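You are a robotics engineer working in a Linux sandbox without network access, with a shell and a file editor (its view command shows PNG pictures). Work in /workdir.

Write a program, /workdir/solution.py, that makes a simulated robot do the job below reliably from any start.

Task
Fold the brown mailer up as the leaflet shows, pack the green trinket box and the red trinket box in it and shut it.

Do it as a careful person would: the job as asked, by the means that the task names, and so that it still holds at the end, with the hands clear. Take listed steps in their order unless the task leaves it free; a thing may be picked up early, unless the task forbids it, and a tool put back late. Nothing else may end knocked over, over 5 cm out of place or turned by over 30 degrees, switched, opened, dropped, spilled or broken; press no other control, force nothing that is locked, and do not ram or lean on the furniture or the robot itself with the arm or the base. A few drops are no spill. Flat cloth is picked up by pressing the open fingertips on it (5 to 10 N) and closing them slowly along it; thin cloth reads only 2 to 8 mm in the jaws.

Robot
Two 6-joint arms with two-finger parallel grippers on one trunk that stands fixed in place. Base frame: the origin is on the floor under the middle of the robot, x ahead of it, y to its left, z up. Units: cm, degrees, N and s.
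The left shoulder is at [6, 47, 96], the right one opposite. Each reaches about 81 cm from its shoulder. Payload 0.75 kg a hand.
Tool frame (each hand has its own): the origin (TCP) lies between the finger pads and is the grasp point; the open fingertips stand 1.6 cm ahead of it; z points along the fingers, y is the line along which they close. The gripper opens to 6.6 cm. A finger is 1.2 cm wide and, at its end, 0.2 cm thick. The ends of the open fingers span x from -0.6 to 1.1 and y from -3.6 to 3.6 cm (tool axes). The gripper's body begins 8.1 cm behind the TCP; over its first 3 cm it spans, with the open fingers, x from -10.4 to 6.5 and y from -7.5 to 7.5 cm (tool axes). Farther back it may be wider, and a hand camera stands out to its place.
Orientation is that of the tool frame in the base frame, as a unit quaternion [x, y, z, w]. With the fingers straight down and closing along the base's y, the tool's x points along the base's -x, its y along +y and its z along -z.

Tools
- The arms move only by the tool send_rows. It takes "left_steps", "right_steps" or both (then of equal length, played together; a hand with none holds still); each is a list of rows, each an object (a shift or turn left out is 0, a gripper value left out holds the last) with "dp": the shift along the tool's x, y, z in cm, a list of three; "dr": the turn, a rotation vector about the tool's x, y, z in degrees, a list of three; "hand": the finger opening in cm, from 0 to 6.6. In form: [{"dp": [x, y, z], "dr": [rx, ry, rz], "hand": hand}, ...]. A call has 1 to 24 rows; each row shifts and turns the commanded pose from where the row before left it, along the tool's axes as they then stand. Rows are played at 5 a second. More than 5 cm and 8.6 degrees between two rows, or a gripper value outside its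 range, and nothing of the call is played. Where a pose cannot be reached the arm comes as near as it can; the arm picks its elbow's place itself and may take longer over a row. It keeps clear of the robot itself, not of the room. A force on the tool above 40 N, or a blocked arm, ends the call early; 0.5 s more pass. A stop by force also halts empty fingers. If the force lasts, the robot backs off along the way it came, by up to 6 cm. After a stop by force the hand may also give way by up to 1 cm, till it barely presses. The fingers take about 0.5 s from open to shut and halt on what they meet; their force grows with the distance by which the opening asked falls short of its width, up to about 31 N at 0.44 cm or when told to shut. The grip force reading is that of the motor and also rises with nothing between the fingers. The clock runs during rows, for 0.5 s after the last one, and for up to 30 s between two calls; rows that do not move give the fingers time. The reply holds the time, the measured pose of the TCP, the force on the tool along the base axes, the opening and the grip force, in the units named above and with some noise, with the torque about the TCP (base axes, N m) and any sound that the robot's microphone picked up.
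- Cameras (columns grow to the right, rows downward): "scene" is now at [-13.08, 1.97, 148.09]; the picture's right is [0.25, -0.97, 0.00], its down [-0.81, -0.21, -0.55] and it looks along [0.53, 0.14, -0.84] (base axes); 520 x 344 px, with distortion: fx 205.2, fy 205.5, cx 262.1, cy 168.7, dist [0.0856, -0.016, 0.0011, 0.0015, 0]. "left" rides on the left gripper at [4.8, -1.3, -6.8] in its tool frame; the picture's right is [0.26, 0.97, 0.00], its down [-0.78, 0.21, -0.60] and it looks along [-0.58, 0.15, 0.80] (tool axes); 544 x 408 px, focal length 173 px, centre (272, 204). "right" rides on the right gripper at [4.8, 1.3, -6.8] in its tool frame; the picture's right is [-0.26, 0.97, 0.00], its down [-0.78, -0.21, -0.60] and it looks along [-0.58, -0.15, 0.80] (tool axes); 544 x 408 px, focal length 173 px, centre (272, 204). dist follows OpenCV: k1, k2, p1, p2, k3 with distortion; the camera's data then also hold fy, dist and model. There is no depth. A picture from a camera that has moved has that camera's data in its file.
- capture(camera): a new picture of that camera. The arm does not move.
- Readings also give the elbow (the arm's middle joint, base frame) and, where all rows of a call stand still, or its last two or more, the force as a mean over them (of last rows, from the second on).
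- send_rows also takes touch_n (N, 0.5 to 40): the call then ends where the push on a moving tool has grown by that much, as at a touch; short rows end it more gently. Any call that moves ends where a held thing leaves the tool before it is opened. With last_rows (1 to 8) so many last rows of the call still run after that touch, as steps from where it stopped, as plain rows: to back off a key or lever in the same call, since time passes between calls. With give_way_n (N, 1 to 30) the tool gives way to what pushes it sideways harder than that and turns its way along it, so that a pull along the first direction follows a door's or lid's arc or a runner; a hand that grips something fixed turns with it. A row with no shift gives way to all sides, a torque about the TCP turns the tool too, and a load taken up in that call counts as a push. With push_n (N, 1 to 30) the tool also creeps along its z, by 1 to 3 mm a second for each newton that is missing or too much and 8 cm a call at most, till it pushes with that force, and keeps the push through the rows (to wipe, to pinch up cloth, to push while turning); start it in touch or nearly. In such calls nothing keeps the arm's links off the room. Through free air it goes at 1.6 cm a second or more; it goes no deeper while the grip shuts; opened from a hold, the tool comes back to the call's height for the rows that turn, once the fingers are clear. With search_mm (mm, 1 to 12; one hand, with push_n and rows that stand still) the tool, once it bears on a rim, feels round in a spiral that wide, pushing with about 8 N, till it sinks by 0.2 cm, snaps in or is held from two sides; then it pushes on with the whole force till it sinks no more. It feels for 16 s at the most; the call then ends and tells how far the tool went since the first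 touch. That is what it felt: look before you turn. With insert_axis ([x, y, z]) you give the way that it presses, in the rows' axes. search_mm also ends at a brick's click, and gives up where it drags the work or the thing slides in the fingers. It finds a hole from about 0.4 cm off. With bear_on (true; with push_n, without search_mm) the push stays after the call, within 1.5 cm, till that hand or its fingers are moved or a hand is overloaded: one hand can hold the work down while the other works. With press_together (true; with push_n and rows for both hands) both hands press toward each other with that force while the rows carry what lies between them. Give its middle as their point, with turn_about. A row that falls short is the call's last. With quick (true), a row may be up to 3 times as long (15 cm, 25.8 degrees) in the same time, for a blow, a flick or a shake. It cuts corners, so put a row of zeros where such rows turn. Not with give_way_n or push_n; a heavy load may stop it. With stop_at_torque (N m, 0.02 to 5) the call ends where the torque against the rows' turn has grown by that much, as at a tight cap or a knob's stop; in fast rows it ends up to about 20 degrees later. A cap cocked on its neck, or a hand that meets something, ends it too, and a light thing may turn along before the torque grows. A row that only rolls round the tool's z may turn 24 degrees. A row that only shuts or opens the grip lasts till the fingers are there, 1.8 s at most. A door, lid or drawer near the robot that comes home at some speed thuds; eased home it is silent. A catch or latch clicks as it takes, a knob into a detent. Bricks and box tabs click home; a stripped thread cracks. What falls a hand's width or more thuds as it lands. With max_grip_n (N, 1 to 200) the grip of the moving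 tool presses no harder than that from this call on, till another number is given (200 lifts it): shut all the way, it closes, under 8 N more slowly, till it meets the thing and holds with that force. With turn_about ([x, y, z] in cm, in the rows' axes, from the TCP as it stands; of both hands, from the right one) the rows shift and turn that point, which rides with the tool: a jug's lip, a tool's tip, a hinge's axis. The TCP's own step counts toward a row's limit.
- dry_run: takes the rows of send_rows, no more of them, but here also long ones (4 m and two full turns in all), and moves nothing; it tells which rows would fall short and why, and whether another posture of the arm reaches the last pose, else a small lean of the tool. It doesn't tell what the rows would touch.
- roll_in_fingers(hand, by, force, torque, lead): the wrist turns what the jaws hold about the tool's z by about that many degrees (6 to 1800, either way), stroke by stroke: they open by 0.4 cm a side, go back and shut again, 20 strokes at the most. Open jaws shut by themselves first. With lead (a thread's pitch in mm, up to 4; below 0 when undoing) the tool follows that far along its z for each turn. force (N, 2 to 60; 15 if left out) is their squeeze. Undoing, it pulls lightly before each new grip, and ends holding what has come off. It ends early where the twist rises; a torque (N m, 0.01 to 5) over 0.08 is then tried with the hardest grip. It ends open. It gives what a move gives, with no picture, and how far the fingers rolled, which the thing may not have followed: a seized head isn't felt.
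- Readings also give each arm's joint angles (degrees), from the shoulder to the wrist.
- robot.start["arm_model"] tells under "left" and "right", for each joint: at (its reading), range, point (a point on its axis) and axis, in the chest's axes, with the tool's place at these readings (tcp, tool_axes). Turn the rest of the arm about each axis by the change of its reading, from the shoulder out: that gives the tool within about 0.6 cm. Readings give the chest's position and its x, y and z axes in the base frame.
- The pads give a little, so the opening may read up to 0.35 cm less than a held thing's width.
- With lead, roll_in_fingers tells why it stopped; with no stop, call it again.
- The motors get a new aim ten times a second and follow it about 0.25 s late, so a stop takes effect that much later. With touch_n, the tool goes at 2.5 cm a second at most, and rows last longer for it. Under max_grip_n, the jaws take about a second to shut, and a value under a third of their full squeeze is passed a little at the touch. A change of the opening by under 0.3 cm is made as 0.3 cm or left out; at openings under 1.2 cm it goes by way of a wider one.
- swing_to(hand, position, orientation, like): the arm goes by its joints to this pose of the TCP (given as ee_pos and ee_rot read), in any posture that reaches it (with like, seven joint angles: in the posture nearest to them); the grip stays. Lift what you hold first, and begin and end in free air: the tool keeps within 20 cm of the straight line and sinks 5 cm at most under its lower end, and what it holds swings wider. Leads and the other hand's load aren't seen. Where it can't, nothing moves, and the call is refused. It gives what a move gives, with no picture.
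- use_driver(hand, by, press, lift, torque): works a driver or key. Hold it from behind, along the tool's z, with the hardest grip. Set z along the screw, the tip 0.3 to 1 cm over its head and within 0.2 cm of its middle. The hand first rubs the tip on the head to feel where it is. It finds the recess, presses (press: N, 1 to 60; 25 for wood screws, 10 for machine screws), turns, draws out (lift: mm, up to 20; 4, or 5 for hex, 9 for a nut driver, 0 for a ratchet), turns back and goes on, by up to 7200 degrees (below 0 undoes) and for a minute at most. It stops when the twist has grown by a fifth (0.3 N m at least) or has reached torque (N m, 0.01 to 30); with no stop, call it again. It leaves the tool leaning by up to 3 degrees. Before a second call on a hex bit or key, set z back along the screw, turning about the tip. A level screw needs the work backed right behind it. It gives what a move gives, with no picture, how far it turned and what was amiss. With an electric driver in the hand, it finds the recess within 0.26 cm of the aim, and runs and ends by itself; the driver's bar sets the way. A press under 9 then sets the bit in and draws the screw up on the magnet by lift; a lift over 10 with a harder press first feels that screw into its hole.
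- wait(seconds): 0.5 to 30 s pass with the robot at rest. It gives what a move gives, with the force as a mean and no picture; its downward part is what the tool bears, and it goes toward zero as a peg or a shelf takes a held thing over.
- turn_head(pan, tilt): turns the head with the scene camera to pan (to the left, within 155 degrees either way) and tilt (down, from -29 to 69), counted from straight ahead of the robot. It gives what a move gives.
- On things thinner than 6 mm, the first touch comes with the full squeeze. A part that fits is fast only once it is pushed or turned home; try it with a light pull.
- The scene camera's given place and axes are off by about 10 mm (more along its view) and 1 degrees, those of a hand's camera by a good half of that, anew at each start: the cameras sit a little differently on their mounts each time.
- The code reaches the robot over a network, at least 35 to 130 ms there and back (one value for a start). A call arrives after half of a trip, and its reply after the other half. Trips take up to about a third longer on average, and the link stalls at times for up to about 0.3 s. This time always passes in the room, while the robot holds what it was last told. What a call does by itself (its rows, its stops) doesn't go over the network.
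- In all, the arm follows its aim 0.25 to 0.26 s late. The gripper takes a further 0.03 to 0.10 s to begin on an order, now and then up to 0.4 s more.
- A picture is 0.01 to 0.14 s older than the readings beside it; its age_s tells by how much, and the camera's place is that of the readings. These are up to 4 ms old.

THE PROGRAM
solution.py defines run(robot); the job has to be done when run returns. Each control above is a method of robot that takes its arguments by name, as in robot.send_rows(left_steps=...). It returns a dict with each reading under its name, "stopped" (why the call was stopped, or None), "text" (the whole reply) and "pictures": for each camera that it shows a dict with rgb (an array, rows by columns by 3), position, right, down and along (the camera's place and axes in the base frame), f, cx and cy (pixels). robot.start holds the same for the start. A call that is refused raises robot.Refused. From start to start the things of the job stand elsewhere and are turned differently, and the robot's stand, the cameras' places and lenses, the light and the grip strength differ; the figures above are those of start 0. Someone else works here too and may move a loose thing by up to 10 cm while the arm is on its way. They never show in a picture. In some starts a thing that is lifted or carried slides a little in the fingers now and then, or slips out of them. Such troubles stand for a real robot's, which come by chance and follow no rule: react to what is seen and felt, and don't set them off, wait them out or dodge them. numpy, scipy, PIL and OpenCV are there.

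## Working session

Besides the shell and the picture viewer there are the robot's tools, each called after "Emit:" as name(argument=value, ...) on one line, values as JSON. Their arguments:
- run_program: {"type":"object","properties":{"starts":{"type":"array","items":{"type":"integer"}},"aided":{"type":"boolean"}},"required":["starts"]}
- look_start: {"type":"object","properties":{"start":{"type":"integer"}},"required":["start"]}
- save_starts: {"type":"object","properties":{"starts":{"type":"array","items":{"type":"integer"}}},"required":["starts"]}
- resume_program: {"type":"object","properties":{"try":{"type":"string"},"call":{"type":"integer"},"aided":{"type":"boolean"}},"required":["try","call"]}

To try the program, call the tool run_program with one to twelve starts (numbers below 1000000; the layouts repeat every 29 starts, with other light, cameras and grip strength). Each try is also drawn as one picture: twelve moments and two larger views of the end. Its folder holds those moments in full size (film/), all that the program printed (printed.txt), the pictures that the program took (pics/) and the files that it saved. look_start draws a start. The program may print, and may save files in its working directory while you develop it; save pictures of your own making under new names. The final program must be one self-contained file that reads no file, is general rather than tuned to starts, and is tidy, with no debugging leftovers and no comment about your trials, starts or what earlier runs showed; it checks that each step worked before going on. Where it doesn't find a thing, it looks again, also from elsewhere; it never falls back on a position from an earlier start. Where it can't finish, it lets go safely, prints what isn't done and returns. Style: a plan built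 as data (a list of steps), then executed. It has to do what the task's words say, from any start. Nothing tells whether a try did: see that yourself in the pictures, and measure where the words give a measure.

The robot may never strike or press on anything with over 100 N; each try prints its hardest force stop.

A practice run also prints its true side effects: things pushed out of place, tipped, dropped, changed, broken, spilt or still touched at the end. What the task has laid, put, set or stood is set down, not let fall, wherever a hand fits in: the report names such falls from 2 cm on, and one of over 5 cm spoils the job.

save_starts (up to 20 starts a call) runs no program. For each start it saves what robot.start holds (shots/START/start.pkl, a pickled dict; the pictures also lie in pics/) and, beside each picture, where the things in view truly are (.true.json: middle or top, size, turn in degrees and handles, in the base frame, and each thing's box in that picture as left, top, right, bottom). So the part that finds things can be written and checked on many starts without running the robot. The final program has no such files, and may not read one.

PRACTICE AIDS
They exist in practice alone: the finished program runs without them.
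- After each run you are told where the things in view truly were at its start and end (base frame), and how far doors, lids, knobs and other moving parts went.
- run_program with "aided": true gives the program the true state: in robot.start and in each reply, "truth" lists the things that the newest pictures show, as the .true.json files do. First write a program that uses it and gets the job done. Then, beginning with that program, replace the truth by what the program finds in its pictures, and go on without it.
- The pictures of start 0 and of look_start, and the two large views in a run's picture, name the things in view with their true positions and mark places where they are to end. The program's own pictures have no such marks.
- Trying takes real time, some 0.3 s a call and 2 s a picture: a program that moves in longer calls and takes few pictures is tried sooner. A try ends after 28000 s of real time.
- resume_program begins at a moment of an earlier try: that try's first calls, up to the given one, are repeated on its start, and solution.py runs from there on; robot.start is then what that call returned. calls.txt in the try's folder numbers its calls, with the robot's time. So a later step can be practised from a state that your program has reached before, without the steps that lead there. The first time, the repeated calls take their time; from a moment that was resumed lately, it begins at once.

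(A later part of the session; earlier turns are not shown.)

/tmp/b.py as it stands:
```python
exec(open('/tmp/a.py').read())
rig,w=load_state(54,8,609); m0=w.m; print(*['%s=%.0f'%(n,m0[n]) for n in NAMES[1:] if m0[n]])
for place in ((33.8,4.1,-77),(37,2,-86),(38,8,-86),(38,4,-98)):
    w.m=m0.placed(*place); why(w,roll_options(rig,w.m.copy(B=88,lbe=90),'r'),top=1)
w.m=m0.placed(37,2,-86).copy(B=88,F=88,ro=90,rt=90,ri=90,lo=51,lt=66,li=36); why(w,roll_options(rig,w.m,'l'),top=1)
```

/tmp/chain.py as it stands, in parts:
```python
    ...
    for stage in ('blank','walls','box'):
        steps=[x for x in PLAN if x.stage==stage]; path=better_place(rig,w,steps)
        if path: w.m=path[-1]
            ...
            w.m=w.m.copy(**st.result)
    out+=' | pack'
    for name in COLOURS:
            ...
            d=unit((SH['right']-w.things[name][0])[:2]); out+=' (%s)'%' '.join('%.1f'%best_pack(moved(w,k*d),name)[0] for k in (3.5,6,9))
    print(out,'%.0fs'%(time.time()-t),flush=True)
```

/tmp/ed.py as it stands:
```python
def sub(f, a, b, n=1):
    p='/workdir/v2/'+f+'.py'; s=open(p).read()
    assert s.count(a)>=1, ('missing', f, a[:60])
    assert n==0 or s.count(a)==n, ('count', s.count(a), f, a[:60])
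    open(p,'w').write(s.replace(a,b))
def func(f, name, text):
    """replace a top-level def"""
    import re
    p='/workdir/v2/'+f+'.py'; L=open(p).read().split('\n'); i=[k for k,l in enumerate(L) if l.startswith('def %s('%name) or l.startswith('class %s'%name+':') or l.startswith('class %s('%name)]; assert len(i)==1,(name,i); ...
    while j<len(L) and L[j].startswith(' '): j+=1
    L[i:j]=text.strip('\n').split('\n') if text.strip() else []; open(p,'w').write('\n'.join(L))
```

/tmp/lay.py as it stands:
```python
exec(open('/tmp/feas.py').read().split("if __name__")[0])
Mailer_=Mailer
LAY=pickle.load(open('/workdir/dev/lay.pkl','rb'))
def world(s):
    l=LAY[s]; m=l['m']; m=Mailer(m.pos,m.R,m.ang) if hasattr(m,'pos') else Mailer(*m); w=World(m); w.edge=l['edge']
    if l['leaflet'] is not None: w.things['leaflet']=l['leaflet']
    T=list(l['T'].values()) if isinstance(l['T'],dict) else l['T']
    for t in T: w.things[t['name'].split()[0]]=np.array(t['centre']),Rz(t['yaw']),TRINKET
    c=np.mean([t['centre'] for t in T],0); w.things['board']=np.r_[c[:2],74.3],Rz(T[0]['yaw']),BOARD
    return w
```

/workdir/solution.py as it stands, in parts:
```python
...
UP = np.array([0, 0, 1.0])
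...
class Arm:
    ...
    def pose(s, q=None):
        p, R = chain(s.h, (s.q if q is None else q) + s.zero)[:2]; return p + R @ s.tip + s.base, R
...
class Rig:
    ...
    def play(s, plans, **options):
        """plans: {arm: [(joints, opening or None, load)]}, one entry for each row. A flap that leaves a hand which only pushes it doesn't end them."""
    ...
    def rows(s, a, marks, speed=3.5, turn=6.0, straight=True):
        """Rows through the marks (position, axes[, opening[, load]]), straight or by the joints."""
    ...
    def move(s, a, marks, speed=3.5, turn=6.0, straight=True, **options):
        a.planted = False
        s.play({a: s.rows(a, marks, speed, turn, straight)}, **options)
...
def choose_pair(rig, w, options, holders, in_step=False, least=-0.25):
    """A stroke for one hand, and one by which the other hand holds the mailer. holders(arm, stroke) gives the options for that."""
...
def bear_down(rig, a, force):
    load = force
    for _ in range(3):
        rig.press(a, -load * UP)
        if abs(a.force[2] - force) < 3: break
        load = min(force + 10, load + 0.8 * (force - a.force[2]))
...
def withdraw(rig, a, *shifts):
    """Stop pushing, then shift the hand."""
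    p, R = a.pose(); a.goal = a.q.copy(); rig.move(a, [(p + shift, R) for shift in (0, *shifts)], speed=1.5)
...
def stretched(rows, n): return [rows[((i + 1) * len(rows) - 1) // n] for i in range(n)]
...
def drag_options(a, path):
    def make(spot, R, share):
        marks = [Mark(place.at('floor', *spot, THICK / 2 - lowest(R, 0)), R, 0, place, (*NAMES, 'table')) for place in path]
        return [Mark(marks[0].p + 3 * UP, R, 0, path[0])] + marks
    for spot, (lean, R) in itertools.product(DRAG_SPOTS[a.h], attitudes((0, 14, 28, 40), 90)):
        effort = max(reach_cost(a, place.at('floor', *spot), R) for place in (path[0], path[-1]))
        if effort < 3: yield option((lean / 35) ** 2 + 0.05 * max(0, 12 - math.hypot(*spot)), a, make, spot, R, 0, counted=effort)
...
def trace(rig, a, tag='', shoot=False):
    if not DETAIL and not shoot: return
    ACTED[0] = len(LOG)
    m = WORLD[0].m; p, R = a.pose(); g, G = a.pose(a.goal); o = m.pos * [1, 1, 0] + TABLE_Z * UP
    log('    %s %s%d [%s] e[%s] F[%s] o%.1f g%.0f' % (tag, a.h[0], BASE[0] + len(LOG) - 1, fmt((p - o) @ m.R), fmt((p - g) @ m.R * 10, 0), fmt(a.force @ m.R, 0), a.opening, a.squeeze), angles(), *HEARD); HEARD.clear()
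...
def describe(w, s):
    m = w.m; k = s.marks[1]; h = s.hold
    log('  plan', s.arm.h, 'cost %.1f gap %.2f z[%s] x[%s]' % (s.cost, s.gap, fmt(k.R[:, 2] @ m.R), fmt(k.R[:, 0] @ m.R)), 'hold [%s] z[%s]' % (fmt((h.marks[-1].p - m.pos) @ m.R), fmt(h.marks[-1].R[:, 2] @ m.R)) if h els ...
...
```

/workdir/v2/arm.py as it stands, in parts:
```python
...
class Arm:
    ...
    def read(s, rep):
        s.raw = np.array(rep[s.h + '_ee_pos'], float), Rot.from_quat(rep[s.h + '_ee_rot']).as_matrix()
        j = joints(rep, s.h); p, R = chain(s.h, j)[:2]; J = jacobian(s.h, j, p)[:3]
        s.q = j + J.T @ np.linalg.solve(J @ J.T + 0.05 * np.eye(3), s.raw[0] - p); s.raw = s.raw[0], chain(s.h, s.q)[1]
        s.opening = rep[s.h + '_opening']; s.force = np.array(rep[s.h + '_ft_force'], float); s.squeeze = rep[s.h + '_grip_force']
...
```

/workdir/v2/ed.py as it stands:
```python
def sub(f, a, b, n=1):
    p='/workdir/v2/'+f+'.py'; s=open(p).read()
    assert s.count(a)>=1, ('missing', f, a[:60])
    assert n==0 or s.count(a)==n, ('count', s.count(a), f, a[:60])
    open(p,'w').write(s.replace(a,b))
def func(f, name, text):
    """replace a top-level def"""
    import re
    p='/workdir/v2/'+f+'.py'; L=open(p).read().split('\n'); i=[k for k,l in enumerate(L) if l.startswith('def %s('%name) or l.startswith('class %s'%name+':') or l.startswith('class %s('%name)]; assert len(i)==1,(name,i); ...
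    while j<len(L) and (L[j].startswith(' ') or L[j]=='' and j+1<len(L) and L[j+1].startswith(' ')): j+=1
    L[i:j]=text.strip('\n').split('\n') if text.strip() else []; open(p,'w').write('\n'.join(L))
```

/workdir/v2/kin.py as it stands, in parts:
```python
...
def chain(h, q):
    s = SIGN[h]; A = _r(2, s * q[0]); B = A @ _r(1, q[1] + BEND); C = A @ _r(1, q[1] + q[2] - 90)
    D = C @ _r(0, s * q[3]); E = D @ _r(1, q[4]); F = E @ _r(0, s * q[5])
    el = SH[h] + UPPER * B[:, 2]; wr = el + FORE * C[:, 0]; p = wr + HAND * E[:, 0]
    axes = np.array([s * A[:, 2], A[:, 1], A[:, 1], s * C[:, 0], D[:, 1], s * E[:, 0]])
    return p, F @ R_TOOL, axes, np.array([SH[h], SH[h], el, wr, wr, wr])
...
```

```bash
cd /workdir; sed -i 's/^    home=NOM.*/    w=moved(w,way_to_park(w,riders(w,"board"))[:2])/; s/steps=\[x for x in PLAN if x.stage==stage\]/steps=[x for x in PLAN if x.stage==stage]/' /tmp/chain.py && python3 - <<'EOF'
s=open('/tmp/chain.py').read(); i=s.index("    out+=' | pack'"); j=s.index("    print(out"); open('/tmp/chain.py','w').write(s[:i]+s[j:])
EOF
(OMP_NUM_THREADS=1 timeout 570 python3 /tmp/chain.py 1 19 4 > /tmp/c1.txt 2>&1 &  OMP_NUM_THREADS=1 timeout 570 python3 /tmp/chain.py 27 10 14 > /tmp/c2.txt 2>&1; wait); cat /tmp/c1.txt /tmp/c2.txt; grep -v "^  place" runs/054_start5/out.txt | sed -n 8,60p | cut -c1-170
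```

```text
 1 board 50.0 -0.1  bl 39.0 11.0 -68.0 3.6 wa 37.5 6.5 -86.0 4.0 bo 39.0 5.0 -86.0 2.6 70s
19 board 51.6 -3.4  bl 39.0 9.5 -80.0 3.3 wa stay 4.6 bo stay 3.4 53s
 4 board 58.2 -7.8  bl stay 4.2 wa 37.5 3.5 -74.0 4.8 bo stay 3.1 68s
27 board 51.6 -1.6  bl 40.5 9.5 -74.0 3.6 wa 37.5 5.0 -86.0 3.8 bo stay 2.8 57s
10 board 61.3 4.5  bl 40.5 9.5 -74.0 3.6 wa 37.5 3.5 -86.0 3.7 bo stay 2.6 69s
14 board 62.1 -10.2  bl 40.5 9.5 -74.0 3.6 wa 37.5 5.0 -86.0 3.8 bo stay 2.8 60s
cal -0.2 1.0 -2.1 | -0.1 0.1 -0.3 0.0 2.0 -4.5 | -1.0 -0.3 0.1 3.5 1.4 -2.7
good [np.int64(6), np.int64(6)]
head 0.0 0.6 -0.4 70
red 1.61 61.4 -19.6 76.9 45
green 1.20 67.0 -14.0 76.9 45
    board 0.85 63.8 -17.2 74.6 44
    board 1.36 63.8 -16.7 74.6 45
    trinket red 1.89 [61.0 -19.4 75.7] 43 true [61.5 -19.6 75.7] -135
    board 0.84 63.8 -16.7 74.6 45
    trinket green 1.72 [66.4 -14.0 75.7] 45 true [66.8 -14.4 75.7] -135
  =>  |41.3 10.9 -22 | fit 0.0 0.0 0.0 [242, 231, 69] 
## lift the front wall off the table 53
  here 82.0
  plan right cost 0.3 gap 1.00 z[0.0 0.2 -1.0] x[-0.4 0.9 0.2] hold [-6.5 7.1 0.2] z[0.0 0.0 -1.0]
    drag l67 [-11.2 1.4 0.3] e[-3 -1 0] F[1 -5 5] o0.0 g15  |41.4 10.9 -28
    drag r67 [9.1 -9.9 0.6] e[-1 1 0] F[5 8 5] o0.0 g17 
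    drag l68 [-10.7 2.8 0.3] e[-3 0 0] F[2 -4 4] o0.0 g15  |41.6 10.8 -35
    drag r68 [7.6 -11.3 0.6] e[-1 1 0] F[4 8 4] o0.0 g17 
    drag l69 [-10.4 3.2 0.3] e[-7 -8 0] F[-6 -4 15] o0.0 g15  |41.7 10.8 -37
    drag r69 [6.1 -12.9 0.3] e[2 -2 -2] F[4 7 4] o0.0 g16 
    drag l70 [-9.1 5.1 0.4] e[-3 -1 0] F[-4 -1 6] o0.0 g15  |43.2 11.7 -39
    drag r70 [5.0 -13.8 0.3] e[9 -1 -1] F[7 7 5] o0.0 g16 
    drag l71 [-8.3 5.7 0.3] e[-6 -5 0] F[-8 -3 13] o0.0 g15  |44.1 11.9 -39
    drag r71 [3.5 -14.5 0.3] e[12 -1 0] F[7 4 6] o0.0 g16 
    drag l72 [-6.7 7.0 0.3] e[-2 -1 0] F[-4 -2 6] o0.0 g15  |45.3 12.1 -39
    drag r72 [1.7 -15.0 0.3] e[14 -2 0] F[6 5 4] o0.0 g16 
    mis [1, 3, 0] 2
  =>  |45.3 12.1 -39 | fit 0.1 0.0 0.1 [257, 265, 54] 
## lift the front wall off the table 80
  here 109.5
  plan right cost 0.3 gap 1.00 z[0.0 0.2 -1.0] x[-0.6 0.7 0.2] hold [-10.7 1.3 0.2] z[0.0 0.0 -1.0]
    drag l96 [-11.2 0.2 0.3] e[1 -1 0] F[3 -3 5] o0.0 g15  |45.2 11.9 -42
    drag r96 [9.1 -10.6 0.6] e[0 -2 0] F[2 8 4] o0.0 g15 
    drag l97 [-11.2 0.5 0.3] e[1 -1 0] F[3 -4 5] o0.0 g14  |45.1 11.9 -43
    drag r97 [7.8 -12.9 0.3] e[3 -4 -3] F[3 8 3] o0.0 g15 
    drag l98 [-11.2 0.5 0.4] e[0 -4 0] F[3 -5 6] o0.0 g15 
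    drag r98 [6.6 -14.5 0.3] e[7 -1 0] F[3 8 3] o0.0 g14 
    drag l99 [-11.3 0.7 0.3] e[-2 -5 -1] F[-9 -5 21] o0.0 g15  |45.1 12.1 -43
    drag r99 [5.0 -16.3 0.3] e[9 -1 0] F[4 8 5] o0.0 g15 
    drag l100 [-10.8 0.9 0.3] e[-1 -3 0] F[-8 -3 8] o0.0 g15  |45.6 12.0 -43
    drag r100 [3.2 -18.0 0.3] e[9 -3 0] F[3 6 6] o0.0 g14 
    mis [1, 3, 0] 2
  =>  |45.7 12.0 -43 | fit 0.0 0.0 0.1 [274, 266, 51] 
## lift the front wall off the table 108
  here 109.5
  plan right cost 0.2 gap 1.00 z[-0.1 0.2 -1.0] x[0.7 0.7 0.1] hold [-11.1 0.5 0.2] z[0.0 0.0 -1.0]
    drag l123 [-11.2 0.1 0.3] e[0 -1 0] F[5 -2 5] o0.0 g17  |45.2 11.8 -46
    drag r123 [9.3 -10.3 0.5] e[1 0 0] F[3 9 4] o0.0 g17 
    drag l124 [-11.3 0.1 0.3] e[1 -2 0] F[4 -2 7] o0.0 g16  |45.0 11.7 -47
    drag r124 [8.0 -12.6 0.2] e[2 -3 -3] F[3 7 3] o0.0 g16 
    drag l125 [-11.3 0.1 0.3] e[2 -3 0] F[4 -3 4] o0.0 g17 
    drag r125 [7.3 -13.9 0.2] e[10 3 0] F[3 9 5] o0.0 g17 
    drag l126 [-11.3 0.1 0.3] e[0 -4 0] F[3 -2 7] o0.0 g16 
```

```bash
cd /workdir && for s in 0 3 6 8 10 11 13; do echo "== $s"; grep -n "drag\|^## lift the front\|  =>" runs/054_start$s/out.txt | awk '/drag/{if(!d)print; d=1; last=$0; next} {if(d){print last}; d=0; print}' | head -9 | cut -c1-120; done; echo; grep -v "^  place" runs/054_start5/out.txt | sed -n 61,110p | cut -c1-130 | grep -v "drag l"
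```

```text
== 0
19:  =>  |32.0 15.4 -67 | fit 0.0 0.0 0.0 [229, 243, 111] 
20:## lift the front wall off the table 56
24:    drag l68 [-9.4 1.3 0.3] e[-1 0 0] F[-5 -3 5] o0.0 g22  |33.6 14.5 -67
33:    drag r72 [18.3 -3.8 0.5] e[4 1 0] F[-3 1 4] o0.0 g24 
34:  =>  |39.4 10.6 -71 | fit -0.1 0.0 0.1 [236, 272, 121] 
35:## lift the front wall off the table 79
50:  => F=4 |39.5 10.5 -71 | fit 0.0 0.0 0.0 [273, 267, 103] F-4 
51:## lift the front wall off the table 117
65:  => F=24 |39.6 10.5 -71 | fit 0.1 0.0 -0.1 [278, 272, 95] 
== 3
19:  =>  |33.3 11.6 -45 | fit 0.0 0.0 0.0 [192, 198, 116] 
20:## lift the front wall off the table 53
24:    drag l67 [-9.2 0.1 0.4] e[-3 0 0] F[-8 0 13] o0.0 g16  |34.1 9.9 -49
37:    drag r73 [11.3 -11.2 0.4] e[4 0 0] F[5 -5 10] o0.0 g15 
38:  =>  |39.1 8.3 -74 | fit 0.0 0.0 -0.1 [210, 215, 153] 
39:## lift the front wall off the table 80
54:  =>  |39.2 8.2 -74 | fit -0.1 -0.1 0.1 [158, 247, 214] 
55:## lift the front wall off the table 116
69:  =>  |39.1 8.2 -74 | fit 0.0 0.0 0.0 [156, 249, 215] 
== 6
18:  =>  |33.3 14.7 -78 | fit 0.0 0.0 0.0 [216, 245, 187] 
19:## lift the front wall off the table 54
23:    drag l68 [-10.0 0.9 0.4] e[-5 -4 0] F[-7 -6 19] o0.0 g26  |34.8 13.9 -77
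30:    drag r71 [16.0 -2.2 0.4] e[-11 -13 0] F[-1 -9 16] o0.0 g23 
31:  =>  |39.2 11.2 -77 | fit -0.1 0.0 0.0 [236, 242, 199] 
32:## lift the front wall off the table 78
47:  =>  |39.2 11.2 -77 | fit 0.0 -0.1 -0.1 [300, 266, 242] 
48:## lift the front wall off the table 115
62:  =>  |39.1 11.4 -76 | fit 0.0 0.0 0.1 [297, 265, 245] 
== 8
19:  =>  |34.6 15.9 -57 | fit 0.0 0.0 0.0 [226, 241, 70] 
20:## lift the front wall off the table 56
24:    drag l70 [-2.7 18.6 0.3] e[-5 1 0] F[-8 -2 12] o0.0 g25  |35.7 14.8 -60
33:    drag r74 [16.1 -9.9 0.4] e[0 0 0] F[-4 6 7] o0.0 g26 
34:  =>  |39.7 10.0 -72 | fit 0.0 0.0 0.0 [239, 239, 96] 
35:## lift the front wall off the table 82
50:  =>  |39.8 10.0 -72 | fit 0.0 0.0 0.1 [265, 260, 88] 
51:## lift the front wall off the table 118
65:  =>  |39.8 9.9 -72 | fit 0.0 0.0 0.0 [253, 263, 84] 
== 10
18:  =>  |26.1 15.5 -33 | fit 0.0 0.0 0.0 [168, 178, 92] 
19:## lift the front wall off the table 53
23:    drag l68 [1.9 15.3 0.3] e[-7 -2 0] F[-10 0 15] o0.0 g16  |27.6 14.9 -35
34:    drag r73 [16.3 -8.5 0.3] e[-3 -1 0] F[-3 -3 10] o0.0 g14 
35:  =>  |35.2 13.1 -53 | fit 0.0 0.0 0.0 [212, 250, 114] 
36:## lift the front wall off the table 80
51:  =>  |35.2 13.2 -53 | fit 0.0 0.0 0.0 [254, 266, 161] 
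52:## lift the front wall off the table 115
66:  => F=11 |35.2 13.2 -52 | fit 0.1 -0.1 0.1 [170, 264, 204] 
== 11
18:  =>  |37.5 11.5 -34 | fit 0.0 0.0 0.0 [227, 245, 191] 
19:## lift the front wall off the table 54
23:    drag l70 [-11.6 0.2 0.4] e[0 -1 0] F[4 -2 6] o0.0 g16  |36.9 11.5 -37
36:    drag r76 [6.6 -12.8 0.4] e[0 -1 0] F[-2 -5 9] o0.0 g17 
37:  =>  |40.8 10.3 -62 | fit 0.0 0.0 -0.1 [227, 247, 195] 
38:## lift the front wall off the table 84
42:    drag l94 [-10.8 0.6 0.4] e[-1 -3 0] F[-5 -6 12] o0.0 g18  |41.0 10.0 -66
45:    drag r95 [9.2 -10.5 0.4] e[-1 -1 0] F[0 7 5] o0.0 g18 
46:  =>  |41.2 9.8 -71 | fit -0.1 0.0 0.0 [221, 247, 197] 
== 13
18:  =>  |33.9 19.2 -46 | fit 0.0 0.0 0.0 [217, 236, 50] 
19:## lift the front wall off the table 55
23:    drag l70 [-2.4 18.6 0.3] e[-7 4 0] F[-12 -2 20] o0.0 g24  |35.2 18.3 -50
34:    drag r75 [16.2 -13.0 0.4] e[1 1 0] F[-3 4 6] o0.0 g24 
35:  =>  |40.3 12.1 -69 | fit 0.0 0.0 0.1 [235, 236, 82] 
36:## lift the front wall off the table 83
51:  =>  |40.2 12.1 -68 | fit 0.0 0.0 0.0 [258, 237, 89] 
52:## lift the front wall off the table 116
66:  => F=7 |40.2 12.1 -68 | fit 0.0 0.0 -0.1 [262, 238, 89] 

    drag r126 [6.0 -15.9 0.2] e[12 2 0] F[5 8 6] o0.0 g17 
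    drag r127 [4.4 -17.5 0.2] e[14 2 0] F[5 8 5] o0.0 g16 
    mis [2, 3, 0] 2
  =>  |45.0 11.7 -47 | fit 0.0 0.0 0.0 [280, 256, 62] 
## lift the front wall off the table 135
  here 92.6
  plan right cost 0.2 gap 1.00 z[0.1 0.2 -1.0] x[-0.7 -0.7 -0.2] hold [-10.9 0.5 0.2] z[0.0 0.0 -1.0]
    drag r148 [9.3 -10.5 0.5] e[2 1 0] F[1 9 3] o0.0 g16 
    drag r149 [7.9 -12.7 0.3] e[2 0 -2] F[1 6 6] o0.0 g16 
    drag r150 [6.7 -14.7 0.2] e[6 2 -1] F[2 8 5] o0.0 g17 
    drag r151 [5.3 -16.4 0.2] e[8 3 0] F[2 8 6] o0.0 g17 
    mis [1, 3, 0] 2
  =>  |44.1 11.3 -53 | fit 0.0 0.0 -0.2 [258, 276, 58] 
## lift the front wall off the table 158
  here 92.3
  plan right cost 0.2 gap 1.00 z[-0.2 0.1 -1.0] x[-0.6 -0.8 0.0] hold [-10.6 0.3 0.2] z[0.0 0.0 -1.0]
    drag r168 [9.5 -10.5 0.4] e[2 1 0] F[0 8 3] o0.0 g16 
    drag r169 [7.9 -13.5 0.1] e[0 -4 -3] F[2 3 4] o0.0 g17 
    drag r170 [7.4 -14.7 0.1] e[10 5 0] F[3 9 6] o0.0 g16 
    mis [2, 3, 0] 2
  =>  |43.9 10.4 -58 | fit 0.0 0.0 -0.1 [270, 251, 61] 
## lift the front wall off the table 178
  here 82.2
  plan right cost 0.1 gap 1.00 z[0.0 0.0 -1.0] x[0.5 0.8 0.0] hold [-11.2 0.0 0.2] z[0.0 0.0 -1.0]
    drag r189 [9.6 -10.1 0.4] e[2 1 0] F[0 9 5] o0.0 g17 
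    drag r190 [8.5 -11.9 0.4] e[2 1 0] F[0 8 6] o0.0 g17 
    drag r191 [7.5 -13.8 0.1] e[4 1 -3] F[0 9 2] o0.0 g17 
  =>  |42.9 10.0 -63 | fit -0.1 -0.1 0.0 [248, 207, 67] F+8 
## lift the front wall off the table 198
  here 3.9
  plan right cost 2.7 gap 0.44 z[0.0 0.2 -1.0] x[-1.0 0.0 0.0] hold [0.0 1.5 0.5] z[0.4 -0.2 -0.9]
    hold l207 [-0.2 1.3 0.5] e[0 0 0] F[4 3 26] o0.0 g16 
    glance  | fit 0.1 0.1 0.1 [60, 193, 74] 
  plan right cost 2.3 gap 0.45 z[0.0 0.2 -1.0] x[-1.0 0.0 0.0] 
    land r221 [2.2 -8.6 0.6] e[0 -1 3] F[0 1 7] o6.0 g1 
    close 0.00 3.5 r223 [2.2 -8.7 0.6] e[0 -1 0] F[-3 1 3] o5.5 g1 
    close 0.01 3.5 r224 [2.2 -8.7 0.6] e[0 -1 1] F[-2 -2 4] o5.5 g1 
    close 0.01 3.5 r225 [2.6 -8.6 0.5] e[4 0 0] F[0 -2 3] o4.8 g1 
    close 0.01 3.5 r226 [2.6 -8.6 0.5] e[4 0 1] F[5 -10 1] o4.8 g2 
```

```bash
cd /workdir && python3 - <<'EOF'
exec(open('/workdir/v2/ed.py').read())
func('shift','drag','''
def drag(rig, w, path):
    """A fingertip of each hand presses on the flat blank and slides it."""
    stroke = choose_pair(rig, w, drag_options(rig.right, path), lambda a, stroke: drag_options(a, path), in_step=True); describe(w, stroke); pair = stroke, stroke.hold; force, level = 8.0, {}
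    for own in pair:
        a, k = own.arm, own.marks[1]; (begin if own is stroke else approach)(rig, w, own)
        rig.move(a, [(k.p + 0.7 * UP, k.R)], speed=1.0); rig.move(a, [(k.p, k.R, None, -5 * UP)], speed=0.4); bear_down(rig, a, force); level[a] = a.pose()[0][2] + 0.05
    for i in range(2, len(stroke.marks)):
        plans = {}
        for own in pair:
            a, k = own.arm, own.marks[i]; a.planted = False; step = k.p - own.marks[i - 1].p
            plans[a] = rig.rows(a, [(np.r_[k.p[:2], min(a.pose()[0][2], level[a])], k.R, None, force * (0.5 * step / max(np.linalg.norm(step), 0.5) - UP))], 0.7)
        n = max(map(len, plans.values())); rig.play({a: stretched(rows, n) for a, rows in plans.items()}); trace(rig, rig.left, 'drag'); trace(rig, rig.right, 'drag', True)
    for own in pair: withdraw(rig, own.arm, 4 * UP)
''')
EOF
cat > /workdir/undef.py <<'EOF'
import sys, dis, builtins, types
src=open(sys.argv[1] if len(sys.argv)>1 else '/workdir/solution.py').read(); code=compile(src,'s','exec'); ns={}; exec(code,ns); used=set()
def walk(c):
    for i in dis.get_instructions(c):
        if i.opname in('LOAD_GLOBAL','LOAD_NAME'):
            used.add(i.argval)
            if i.argval not in ns and not hasattr(builtins,i.argval) and not i.argval.startswith('__'): print('UNDEFINED',i.argval,c.co_name)
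    for k in c.co_consts:
        if isinstance(k,types.CodeType): walk(k)
walk(code); print('unused',[n for n in ns if n not in used and not n.startswith('__')])
EOF
python3 b.py && cd /tmp && python3 /workdir/undef.py; cat /workdir/b.py /workdir/s2.sh
```

```text
unused ['PLATFORM', 'run', 'sys', 'unpack_view', 'overlay', 'why']
# usage: b.py [RUN:CALL ...] [stop=text] [extra=file] [detail=0] [steps=n]     RUN like 049_start4 or 49/4
import sys,pickle,base64,glob,py_compile
args=[a for a in sys.argv[1:] if '=' not in a]; kw=dict(a.split('=',1) for a in sys.argv[1:] if '=' in a)
src=''.join(open(f'/workdir/v2/{f}.py').read() for f in open('/workdir/v2/PARTS').read().split())
for a in args:
    run,c=a.split(':'); run='%03d_start%s'%(int(run.split('/')[0]),run.split('/')[1]) if '/' in run else run
    S=pickle.load(open(f'/workdir/runs/{run}/states.pkl','rb')); call=max(k for k in S if k<=int(c)); src+='RESUME.append((%d, %r))\n'%(call,base64.b64encode(S[call])); print('resume',run,'at call',call)
if 'stop' in kw: src+='STOP = %r\n'%kw['stop']
if 'steps' in kw: src+='STEPS = [%s]\n'%kw['steps']
if 'detail' in kw: src+='DETAIL = %s\n'%kw['detail']
if 'extra' in kw: src+=open('/workdir/v2/'+kw['extra']).read()
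open('/workdir/solution.py','w').write(src); py_compile.compile('/workdir/solution.py',doraise=True)
#!/bin/bash
# terse summary: steps (count) and troubles
for d in /workdir/runs/$1*; do echo "--- $(basename $d)"; python3 - $d <<'PY'
import sys,re
out=[];last=None
for l in open(sys.argv[1]+'/out.txt'):
    l=re.sub(' +',' ',l.strip())
    if l.startswith('##'):
        a=l.split(); key=''.join(x[0] for x in a[1:-1] if x not in('the','a'))[:5]
        out.append('%s@%s'%(a[1]+'-'+key[1:],a[-1]) if key!=last else '+'+a[-1]); last=key
    elif re.match('TROUBLE|NOROOM|GIVE|MOVED|HELD|\w*Error',l): out.append('{%s}'%l.replace('TROUBLE ','').replace('there is ','')[:48])
    elif l.startswith('END'): out.append(l)
    elif l.startswith('place') and not out[-1].endswith('P'): out[-1]+='P'
    elif 'WRONG' in l: out.append('<%s>'%l.split('fit')[1].replace('WRONG','').strip()[:60])
print(' '.join(out))
PY
done
```

Emit:
run_program(starts=[1,2,5,7,10,12,15,19,21,27], aided=true)

```text
start 1: the program ran to its end; ended at 571 s after 386 calls; force stops 1, the hardest at 40 N; side effects: parcel board was pushed out of place; picture: runs/056_start1/film.png
truly, at the start (base frame, cm): brown mailer middle [30.9, 18.9, 74.1], turned -78.0 degrees; green trinket box middle [53.6, -1.1, 75.7], turned 164.0 degrees; brown mailer inside top [31.3, 19.0, 74.3], turned -78.0 degrees; red trinket box middle [46.5, 1.0, 75.7], turned 164.0 degrees; brown mailer left lid wing middle [45.3, 31.2, 74.1], turned to 0.0 degrees (shut 90.0, open 0.0); brown mailer left back ear middle [36.8, 30.8, 74.1], turned to 0.0 degrees (shut 90.0, open 0.0); brown mailer lid middle [47.0, 22.2, 74.1], turned to -0.0 degrees (shut 90.0, open 0.0); mailer leaflet middle [61.1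, 46.4, 87.3], turned -34.0 degrees; brown mailer back wall middle [39.1, 20.6, 74.1], turned to -0.0 degrees (shut 90.0, open 0.0); brown mailer tuck flap middle [54.6, 23.8, 74.1], turned to -0.0 degrees (shut 90.0, open 0.0); brown mailer right inner wall middle [34.3, 2.4, 74.1], turned to 0.0 degrees (shut 90.0, open 0.0); brown mailer right wall top middle [33.7, 5.2, 74.1], turned to 0.0 degrees (shut 90.0, open 0.0); brown mailer right front ear middle [25.0, 7.0, 74.1], turned to -0.0 degrees (shut 90.0, open 0.0); brown mailer left outer wall middle [28.7, 29.7, 74.1], turned to -0.0 degrees (shut 90.0, open 0.0); brown mailer right outer wall middle [33.1, 8.2, 74.1], turned to -0.0 degrees (shut 90.0, open 0.0); brown mailer left wall top middle [28.1, 32.6, 74.1], turned to 0.0 degrees (shut 90.0, open 0.0)
truly, at the end (base frame, cm): brown mailer middle [44.1, 15.7, 74.1], turned -110.0 degrees; green trinket box middle [57.0, -16.6, 75.7], turned 174.0 degrees; brown mailer inside top [44.5, 15.5, 74.3], turned -110.0 degrees; red trinket box middle [49.7, -16.2, 75.7], turned 174.0 degrees; brown mailer left front ear middle [40.0, 28.3, 74.2], turned to 0.4 degrees (shut 90.0, open 0.0); brown mailer left outer wall middle [47.9, 26.0, 74.2], turned to 0.5 degrees (shut 90.0, open 0.0); brown mailer left wall top middle [48.9, 28.8, 74.2], turned to -0.1 degrees (shut 90.0, open 0.0); brown mailer front wall middle [36.3, 18.5, 74.2], turned to 0.0 degrees (shut 90.0, open 0.0); brown mailer right wall top middle [39.2, 2.5, 74.2], turned to -0.0 degrees (shut 90.0, open 0.0); brown mailer right inner wall middle [38.2, -0.2, 74.2], turned to 0.0 degrees (shut 90.0, open 0.0); brown mailer left inner wall middle [49.9, 31.5, 74.2], turned to -0.0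 degrees (shut 90.0, open 0.0); brown mailer right outer wall middle [40.3, 5.4, 74.2], turned to 0.1 degrees (shut 90.0, open 0.0); brown mailer right front ear middle [32.8, 8.7, 74.2], turned to 1.0 degrees (shut 90.0, open 0.0); brown mailer left back ear middle [55.4, 22.7, 74.2], turned to 0.4 degrees (shut 90.0, open 0.0); brown mailer right back ear middle [48.1, 3.0, 74.2], turned to 0.1 degrees (shut 90.0, open 0.0); brown mailer back wall middle [51.9, 12.8, 74.2], turned to 0.0 degrees (shut 90.0, open 0.0)
truly, parts that move: brown mailer left lid wing turns from 90 (shut) to 0 (open) degrees: 0 at the start, 0 to 0.2 on the way, 0.2 at the end; brown mailer left back ear turns from 90 (shut) to 0 (open) degrees: 0 at the start, 0 to 0.5 on the way, 0.4 at the end; brown mailer lid turns from 90 (shut) to 0 (open) degrees: -0 at the start, -0.1 to -0 on the way, -0 at the end; brown mailer back wall turns from 90 (shut) to 0 (open) degrees: -0 at the start, -0 to 0.1 on the way, 0 at the end; brown mailer tuck flap turns from 90 (shut) to 0 (open) degrees: -0 at the start, -0 to 0.2 on the way, 0.2 at the end; brown mailer right inner wall turns from 90 (shut) to 0 (open) degrees: 0 at the start, 0 to 0.2 on the way, 0 at the end; brown mailer right wall top turns from 90 (shut) to 0 (open) degrees: 0 at the start, -0.1 to 0 on the way, -0 at the end; brown mailer right front ear turns from 90 (shut) to 0 (open) degrees: -0 at the start, -0 to 1.1 on the way, 1 at the end

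start 2: the program ran to its end; ended at 1374 s after 873 calls; force stops 0; side effects: parcel board was pushed out of place; picture: runs/056_start2/film.png
truly, at the start (base frame, cm): brown mailer middle [30.1, 9.9, 74.1], turned -62.0 degrees; green trinket box middle [62.0, -6.5, 75.7], turned 151.0 degrees; brown mailer inside top [30.5, 10.1, 74.3], turned -62.0 degrees; red trinket box middle [55.5, -2.9, 75.7], turned 151.0 degrees; brown mailer right inner wall middle [38.0, -5.1, 74.1], turned to 0.0 degrees (shut 90.0, open 0.0); brown mailer right wall top middle [36.7, -2.5, 74.1], turned to 0.0 degrees (shut 90.0, open 0.0); brown mailer right front ear middle [27.8, -3.2, 74.1], turned to -0.0 degrees (shut 90.0, open 0.0); brown mailer right outer wall middle [35.3, 0.1, 74.1], turned to -0.0 degrees (shut 90.0, open 0.0); brown mailer left back ear middle [32.5, 22.9, 74.1], turned to 0.0 degrees (shut 90.0, open 0.0); brown mailer back wall middle [37.5, 13.7, 74.1], turned to -0.0 degrees (shut 90.0, open 0.0); brown mailer left lid wing middle [40.6, 25.7, 74.1], turned to 0.0 degrees (shut 90.0, open 0.0); brown mailer lid middle [44.7, 17.5, 74.1], turned to -0.0 degrees (shut 90.0, open 0.0); brown mailer left outer wall middle [25.0, 19.6, 74.1], turned to -0.0 degrees (shut 90.0, open 0.0); brown mailer left wall top middle [23.6, 22.3, 74.1], turned to 0.0 degrees (shut 90.0, open 0.0); brown mailer right back ear middle [42.2, 4.4, 74.1], turned to 0.0 degrees (shut 90.0, open 0.0); brown mailer tuck flap middle [51.6, 21.1, 74.1], turned to -0.0 degrees (shut 90.0, open 0.0)
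truly, at the end (base frame, cm): brown mailer middle [34.6, 1.8, 74.1], turned -74.0 degrees; green trinket box middle [56.0, -20.1, 75.7], turned 168.0 degrees; brown mailer inside top [35.0, 1.9, 74.3], turned -74.0 degrees; red trinket box middle [48.7, -18.8, 75.7], turned 168.0 degrees; brown mailer right inner wall middle [37.2, -7.1, 80.0], turned to 71.1 degrees (shut 90.0, open 0.0); brown mailer right wall top middle [37.9, -9.4, 78.7], turned to 35.5 degrees (shut 90.0, open 0.0); brown mailer right lid wing middle [49.4, -3.4, 82.5], turned to -0.3 degrees (shut 90.0, open 0.0); brown mailer left lid wing middle [44.3, 14.1, 82.5], turned to 0.0 degrees (shut 90.0, open 0.0); brown mailer right back ear middle [42.0, -4.4, 77.7], turned to 89.6 degrees (shut 90.0, open 0.0); brown mailer left back ear middle [37.6, 11.0, 77.7], turned to 89.1 degrees (shut 90.0, open 0.0); brown mailer left front ear middle [28.9, 8.5, 77.0], turned to 88.4 degrees (shut 90.0, open 0.0); brown mailer right front ear middle [33.4, -7.0, 77.0], turned to 87.1 degrees (shut 90.0, open 0.0); brown mailer right outer wall middle [37.4, -7.8, 76.3], turned to 51.9 degrees (shut 90.0, open 0.0); brown mailer lid middle [46.8, 5.3, 82.4], turned to -0.4 degrees (shut 90.0, open 0.0); brown mailer tuck flap middle [51.6, 6.7, 88.3], turned to 0.0 degrees (shut 90.0, open 0.0); brown mailer left outer wall middle [31.6, 12.3, 74.2], turned to 0.4 degrees (shut 90.0, open 0.0)
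truly, parts that move: brown mailer right inner wall turns from 90 (shut) to 0 (open) degrees: 0 at the start, 0 to 121.5 on the way, 71.1 at the end; brown mailer right wall top turns from 90 (shut) to 0 (open) degrees: 0 at the start, 0 to 70.5 on the way, 35.5 at the end; brown mailer right front ear turns from 90 (shut) to 0 (open) degrees: -0 at the start, -28.5 to 170.9 on the way, 87.1 at the end; brown mailer right outer wall turns from 90 (shut) to 0 (open) degrees: -0 at the start, -0 to 90.5 on the way, 51.9 at the end; brown mailer left back ear turns from 90 (shut) to 0 (open) degrees: 0 at the start, 0 to 172 on the way, 89.1 at the end; brown mailer back wall turns from 90 (shut) to 0 (open) degrees: -0 at the start, -0 to 92.5 on the way, 50.1 at the end; brown mailer left lid wing turns from 90 (shut) to 0 (open) degrees: 0 at the start, 0 to 0.1 on the way, 0 at the end; brown mailer lid turns from 90 (shut) to 0 (open) degrees: -0 at the start, -1.4 to 0.3 on the way, -0.4 at the end

start 5: the program ran to its end; ended at 1957 s after 1325 calls; force stops 0; side effects: parcel board was pushed out of place; picture: runs/056_start5/film.png
truly, at the start (base frame, cm): brown mailer middle [41.3, 10.9, 74.1], turned -22.0 degrees; green trinket box middle [66.8, -14.4, 75.7], turned -135.0 degrees; brown mailer inside top [41.5, 11.2, 74.3], turned -22.0 degrees; red trinket box middle [61.5, -19.6, 75.7], turned -135.0 degrees; brown mailer left back ear middle [34.7, 22.4, 74.1], turned to 0.0 degrees (shut 90.0, open 0.0); brown mailer back wall middle [44.5, 18.6, 74.1], turned to -0.0 degrees (shut 90.0, open 0.0); brown mailer left outer wall middle [31.1, 15.0, 74.1], turned to -0.0 degrees (shut 90.0, open 0.0); brown mailer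 left wall top middle [28.4, 16.1, 74.1], turned to 0.0 degrees (shut 90.0, open 0.0); brown mailer left lid wing middle [39.1, 29.6, 74.1], turned to 0.0 degrees (shut 90.0, open 0.0); brown mailer left inner wall middle [25.7, 17.2, 74.1], turned to 0.0 degrees (shut 90.0, open 0.0); brown mailer lid middle [47.5, 26.1, 74.1], turned to -0.0 degrees (shut 90.0, open 0.0); brown mailer left front ear middle [28.6, 7.2, 74.1], turned to -0.0 degrees (shut 90.0, open 0.0); brown mailer front wall middle [38.2, 3.2, 74.1], turned to 0.0 degrees (shut 90.0, open 0.0); brown mailer right back ear middle [54.1, 14.5, 74.1], turned to 0.0 degrees (shut 90.0, open 0.0); brown mailer tuck flap middle [50.4, 33.3, 74.1], turned to -0.0 degrees (shut 90.0, open 0.0); brown mailer right lid wing middle [56.0, 22.8, 74.1], turned to 0.0 degrees (shut 90.0, open 0.0)
truly, at the end (base frame, cm): brown mailer middle [39.7, -1.7, 74.1], turned -42.0 degrees; green trinket box middle [37.0, 0.0, 75.4], turned -39.0 degrees; red trinket box middle [42.5, -4.0, 75.4], turned -40.0 degrees; brown mailer tuck flap middle [35.9, -6.0, 85.8], turned to 34.6 degrees (shut 90.0, open 0.0); brown mailer left lid wing middle [34.3, 2.9, 81.1], turned to 91.7 degrees (shut 90.0, open 0.0); brown mailer right lid wing middle [45.0, -6.6, 81.1], turned to 89.9 degrees (shut 90.0, open 0.0); brown mailer lid middle [40.4, -0.9, 82.6], turned to 53.6 degrees (shut 90.0, open 0.0); brown mailer left wall top middle [33.7, 3.6, 79.4], turned to 91.5 degrees (shut 90.0, open 0.0); brown mailer right wall top middle [45.7, -7.0, 79.4], turned to 92.6 degrees (shut 90.0, open 0.0); brown mailer left outer wall middle [33.5, 3.9, 76.8], turned to 89.5 degrees (shut 90.0, open 0.0); brown mailer right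 outer wall middle [45.9, -7.3, 76.8], turned to 89.5 degrees (shut 90.0, open 0.0); brown mailer front wall middle [35.9, -5.9, 76.8], turned to 90.0 degrees (shut 90.0, open 0.0); brown mailer back wall middle [43.4, 2.5, 76.8], turned to 91.2 degrees (shut 90.0, open 0.0); goods board middle [56.5, -18.0, 74.3], turned -136.0 degrees
truly, parts that move: brown mailer left back ear turns from 90 (shut) to 0 (open) degrees: 0 at the start, 0 to 172 on the way, 89.5 at the end; brown mailer back wall turns from 90 (shut) to 0 (open) degrees: -0 at the start, -0 to 92.5 on the way, 91.2 at the end; brown mailer left outer wall turns from 90 (shut) to 0 (open) degrees: -0 at the start, -1.6 to 90.5 on the way, 89.5 at the end; brown mailer left wall top turns from 90 (shut) to 0 (open) degrees: 0 at the start, 0 to 98.9 on the way, 91.5 at the end; brown mailer left lid wing turns from 90 (shut) to 0 (open) degrees: 0 at the start, 0 to 172 on the way, 91.7 at the end; brown mailer left inner wall turns from 90 (shut) to 0 (open) degrees: 0 at the start, -0.2 to 105.5 on the way, 87.7 at the end; brown mailer lid turns from 90 (shut) to 0 (open) degrees: -0 at the start, -1.1 to 86.7 on the way, 53.6 at the end; brown mailer left front ear turns from 90 (shut) to 0 (open) degrees: -0 at the start, -42 to 169.2 on the way, 89.5 at the end

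start 7: the program ran to its end; ended at 2018 s after 1350 calls; force stops 0; side effects: parcel board was pushed out of place; picture: runs/056_start7/film.png
truly, at the start (base frame, cm): brown mailer middle [32.6, 3.6, 74.1], turned -42.0 degrees; green trinket box middle [56.3, -11.3, 75.7], turned -50.0 degrees; brown mailer inside top [32.9, 3.9, 74.3], turned -42.0 degrees; red trinket box middle [61.1, -16.9, 75.7], turned -50.0 degrees; brown mailer left outer wall middle [24.4, 10.9, 74.1], turned to -0.0 degrees (shut 90.0, open 0.0); brown mailer left wall top middle [22.2, 12.9, 74.1], turned to 0.0 degrees (shut 90.0, open 0.0); brown mailer right front ear middle [35.0, -9.5, 74.1], turned to -0.0 degrees (shut 90.0, open 0.0); brown mailer left back ear middle [30.2, 16.7, 74.1], turned to 0.0 degrees (shut 90.0, open 0.0); brown mailer left front ear middle [19.4, 4.4, 74.1], turned to -0.0 degrees (shut 90.0, open 0.0); brown mailer left inner wall middle [20.0, 14.8, 74.1], turned to 0.0 degrees (shut 90.0, open 0.0); brown mailer back wall middle [38.1, 9.8, 74.1], turned to -0.0 degrees (shut 90.0, open 0.0); brown mailer front wall middle [27.1, -2.6, 74.1], turned to 0.0 degrees (shut 90.0, open 0.0); brown mailer right inner wall middle [45.3, -7.6, 74.1], turned to 0.0 degrees (shut 90.0, open 0.0); brown mailer right wall top middle [43.1, -5.7, 74.1], turned to 0.0 degrees (shut 90.0, open 0.0); brown mailer left lid wing middle [36.8, 22.0, 74.1], turned to 0.0 degrees (shut 90.0, open 0.0); brown mailer right outer wall middle [40.8, -3.7, 74.1], turned to -0.0 degrees (shut 90.0, open 0.0)
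truly, at the end (base frame, cm): brown mailer middle [38.2, 4.7, 74.1], turned -124.0 degrees; green trinket box middle [36.6, 2.0, 75.4], turned -127.0 degrees; red trinket box middle [40.7, 7.3, 75.4], turned 59.0 degrees; brown mailer tuck flap middle [33.5, 8.0, 85.8], turned to 33.6 degrees (shut 90.0, open 0.0); brown mailer left lid wing middle [42.1, 10.8, 81.1], turned to 89.9 degrees (shut 90.0, open 0.0); brown mailer right lid wing middle [34.0, -1.1, 81.1], turned to 89.9 degrees (shut 90.0, open 0.0); brown mailer lid middle [39.1, 4.1, 82.6], turned to 53.8 degrees (shut 90.0, open 0.0); brown mailer left wall top middle [42.7, 11.3, 79.4], turned to 91.1 degrees (shut 90.0, open 0.0); brown mailer right wall top middle [33.7, -1.9, 79.5], turned to 89.6 degrees (shut 90.0, open 0.0); brown mailer left outer wall middle [42.9, 11.6, 76.8], turned to 89.5 degrees (shut 90.0, open 0.0); brown mailer right outer wall middle [33.5, -2.2, 76.8], turned to 89.5 degrees (shut 90.0, open 0.0); brown mailer front wall middle [33.6, 7.9, 76.8], turned to 90.4 degrees (shut 90.0, open 0.0); brown mailer back wall middle [42.8, 1.6, 76.8], turned to 91.3 degrees (shut 90.0, open 0.0); goods board middle [51.5, -21.2, 74.3], turned -39.0 degrees; mailer leaflet middle [68.7, 32.4, 87.3], turned -28.0 degrees
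truly, parts that move: brown mailer left outer wall turns from 90 (shut) to 0 (open) degrees: -0 at the start, -0.1 to 90.5 on the way, 89.5 at the end; brown mailer left wall top turns from 90 (shut) to 0 (open) degrees: 0 at the start, 0 to 99.3 on the way, 91.1 at the end; brown mailer right front ear turns from 90 (shut) to 0 (open) degrees: -0 at the start, -32.4 to 165.7 on the way, 89.5 at the end; brown mailer left back ear turns from 90 (shut) to 0 (open) degrees: 0 at the start, 0 to 172 on the way, 89.5 at the end; brown mailer left front ear turns from 90 (shut) to 0 (open) degrees: -0 at the start, -32.4 to 168.9 on the way, 89.5 at the end; brown mailer left inner wall turns from 90 (shut) to 0 (open) degrees: 0 at the start, -0.2 to 106.8 on the way, 88.1 at the end; brown mailer back wall turns from 90 (shut) to 0 (open) degrees: -0 at the start, -0 to 92.5 on the way, 91.3 at the end; brown mailer front wall turns from 90 (shut) to 0 (open) degrees: 0 at the start, 0 to 148.8 on the way, 90.4 at the end

start 10: the program ran to its end; ended at 1741 s after 1042 calls; force stops 0; side effects: parcel board was pushed out of place; picture: runs/056_start10/film.png
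truly, at the start (base frame, cm): brown mailer middle [26.1, 15.5, 74.1], turned -33.0 degrees; green trinket box middle [63.5, 7.5, 75.7], turned -127.0 degrees; brown mailer inside top [26.3, 15.8, 74.3], turned -33.0 degrees; red trinket box middle [59.1, 1.5, 75.7], turned -127.0 degrees; brown mailer right lid wing middle [42.8, 24.4, 74.1], turned to 0.0 degrees (shut 90.0, open 0.0); brown mailer tuck flap middle [39.3, 35.8, 74.1], turned to -0.0 degrees (shut 90.0, open 0.0); brown mailer lid middle [35.1, 29.3, 74.1], turned to -0.0 degrees (shut 90.0, open 0.0); mailer leaflet middle [67.9, 39.0, 87.3], turned -62.0 degrees; brown mailer right back ear middle [39.3, 16.6, 74.1], turned to 0.0 degrees (shut 90.0, open 0.0); brown mailer back wall middle [30.6, 22.5, 74.1], turned to -0.0 degrees (shut 90.0, open 0.0); brown mailer left lid wing middle [27.5, 34.3, 74.1], turned to 0.0 degrees (shut 90.0, open 0.0); brown mailer right front ear middle [30.4, 2.9, 74.1], turned to -0.0 degrees (shut 90.0, open 0.0); brown mailer front wall middle [21.6, 8.6, 74.1], turned to -0.0 degrees (shut 90.0, open 0.0); brown mailer right wall top middle [37.8, 7.8, 74.1], turned to 0.0 degrees (shut 90.0, open 0.0); brown mailer right outer wall middle [35.3, 9.5, 74.1], turned to -0.0 degrees (shut 90.0, open 0.0); brown mailer right inner wall middle [40.3, 6.2, 74.1], turned to 0.0 degrees (shut 90.0, open 0.0)
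truly, at the end (base frame, cm): brown mailer middle [34.9, 7.1, 74.1], turned -91.0 degrees; green trinket box middle [35.7, 10.2, 75.4], turned -82.0 degrees; brown mailer inside top [35.3, 7.1, 74.3], turned -91.0 degrees; red trinket box middle [35.3, 3.7, 75.4], turned -98.0 degrees; brown mailer tuck flap middle [33.5, 7.2, 89.7], turned to 54.6 degrees (shut 90.0, open 0.0); brown mailer left lid wing middle [36.5, 14.3, 83.7], turned to 90.5 degrees (shut 90.0, open 0.0); brown mailer right lid wing middle [36.2, -0.2, 83.7], turned to 87.0 degrees (shut 90.0, open 0.0); brown mailer lid middle [38.1, 7.1, 84.4], turned to 25.0 degrees (shut 90.0, open 0.0); brown mailer left wall top middle [35.1, 15.1, 79.5], turned to 88.8 degrees (shut 90.0, open 0.0); brown mailer right wall top middle [34.7, -0.9, 79.4], turned to 92.9 degrees (shut 90.0, open 0.0); brown mailer left outer wall middle [35.1, 15.5, 76.8], turned to 89.5 degrees (shut 90.0, open 0.0); brown mailer left inner wall middle [35.1, 14.8, 76.9], turned to 90.4 degrees (shut 90.0, open 0.0); brown mailer right outer wall middle [34.7, -1.2, 76.8], turned to 89.5 degrees (shut 90.0, open 0.0); brown mailer right inner wall middle [34.8, -0.5, 76.8], turned to 86.3 degrees (shut 90.0, open 0.0); brown mailer left front ear middle [31.9, 15.2, 76.7], turned to 89.5 degrees (shut 90.0, open 0.0); brown mailer right front ear middle [31.6, -0.8, 76.7], turned to 89.5 degrees (shut 90.0, open 0.0)
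truly, parts that move: brown mailer right lid wing turns from 90 (shut) to 0 (open) degrees: 0 at the start, 0 to 169.6 on the way, 87 at the end; brown mailer tuck flap turns from 90 (shut) to 0 (open) degrees: -0 at the start, -0.3 to 106.6 on the way, 54.6 at the end; brown mailer lid turns from 90 (shut) to 0 (open) degrees: -0 at the start, -1.3 to 48.1 on the way, 25 at the end; brown mailer right back ear turns from 90 (shut) to 0 (open) degrees: 0 at the start, 0 to 172 on the way, 89.5 at the end; brown mailer back wall turns from 90 (shut) to 0 (open) degrees: -0 at the start, -0.1 to 92.5 on the way, 90.7 at the end; brown mailer left lid wing turns from 90 (shut) to 0 (open) degrees: 0 at the start, 0 to 172 on the way, 90.5 at the end; brown mailer right front ear turns from 90 (shut) to 0 (open) degrees: -0 at the start, -32.4 to 166.7 on the way, 89.5 at the end; brown mailer front wall turns from 90 (shut) to 0 (open) degrees: -0 at the start, -0 to 148.9 on the way, 89.7 at the end

start 12: the program ran to its end; ended at 1728 s after 1066 calls; force stops 0; side effects: parcel board was pushed out of place; picture: runs/056_start12/film.png
truly, at the start (base frame, cm): brown mailer middle [37.0, 13.0, 74.1], turned -26.0 degrees; green trinket box middle [55.3, -4.4, 75.7], turned -101.0 degrees; brown mailer inside top [37.2, 13.4, 74.3], turned -26.0 degrees; red trinket box middle [53.9, -11.7, 75.7], turned -101.0 degrees; brown mailer right front ear middle [42.9, 1.1, 74.1], turned to -0.0 degrees (shut 90.0, open 0.0); brown mailer front wall middle [33.5, 5.6, 74.1], turned to 0.0 degrees (shut 90.0, open 0.0); goods board middle [54.6, -8.1, 74.3], turned -101.0 degrees; brown mailer right outer wall middle [47.0, 8.3, 74.1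], turned to -0.0 degrees (shut 90.0, open 0.0); brown mailer left front ear middle [24.1, 10.2, 74.1], turned to -0.0 degrees (shut 90.0, open 0.0); brown mailer right wall top middle [49.6, 7.0, 74.1], turned to 0.0 degrees (shut 90.0, open 0.0); brown mailer right inner wall middle [52.3, 5.7, 74.1], turned to 0.0 degrees (shut 90.0, open 0.0); brown mailer left back ear middle [31.2, 24.9, 74.1], turned to 0.0 degrees (shut 90.0, open 0.0); brown mailer back wall middle [40.7, 20.5, 74.1], turned to -0.0 degrees (shut 90.0, open 0.0); brown mailer left lid wing middle [36.0, 31.9, 74.1], turned to 0.0 degrees (shut 90.0, open 0.0); brown mailer left outer wall middle [27.1, 17.8, 74.1], turned to -0.0 degrees (shut 90.0, open 0.0); brown mailer lid middle [44.2, 27.8, 74.1], turned to -0.0 degrees (shut 90.0, open 0.0)
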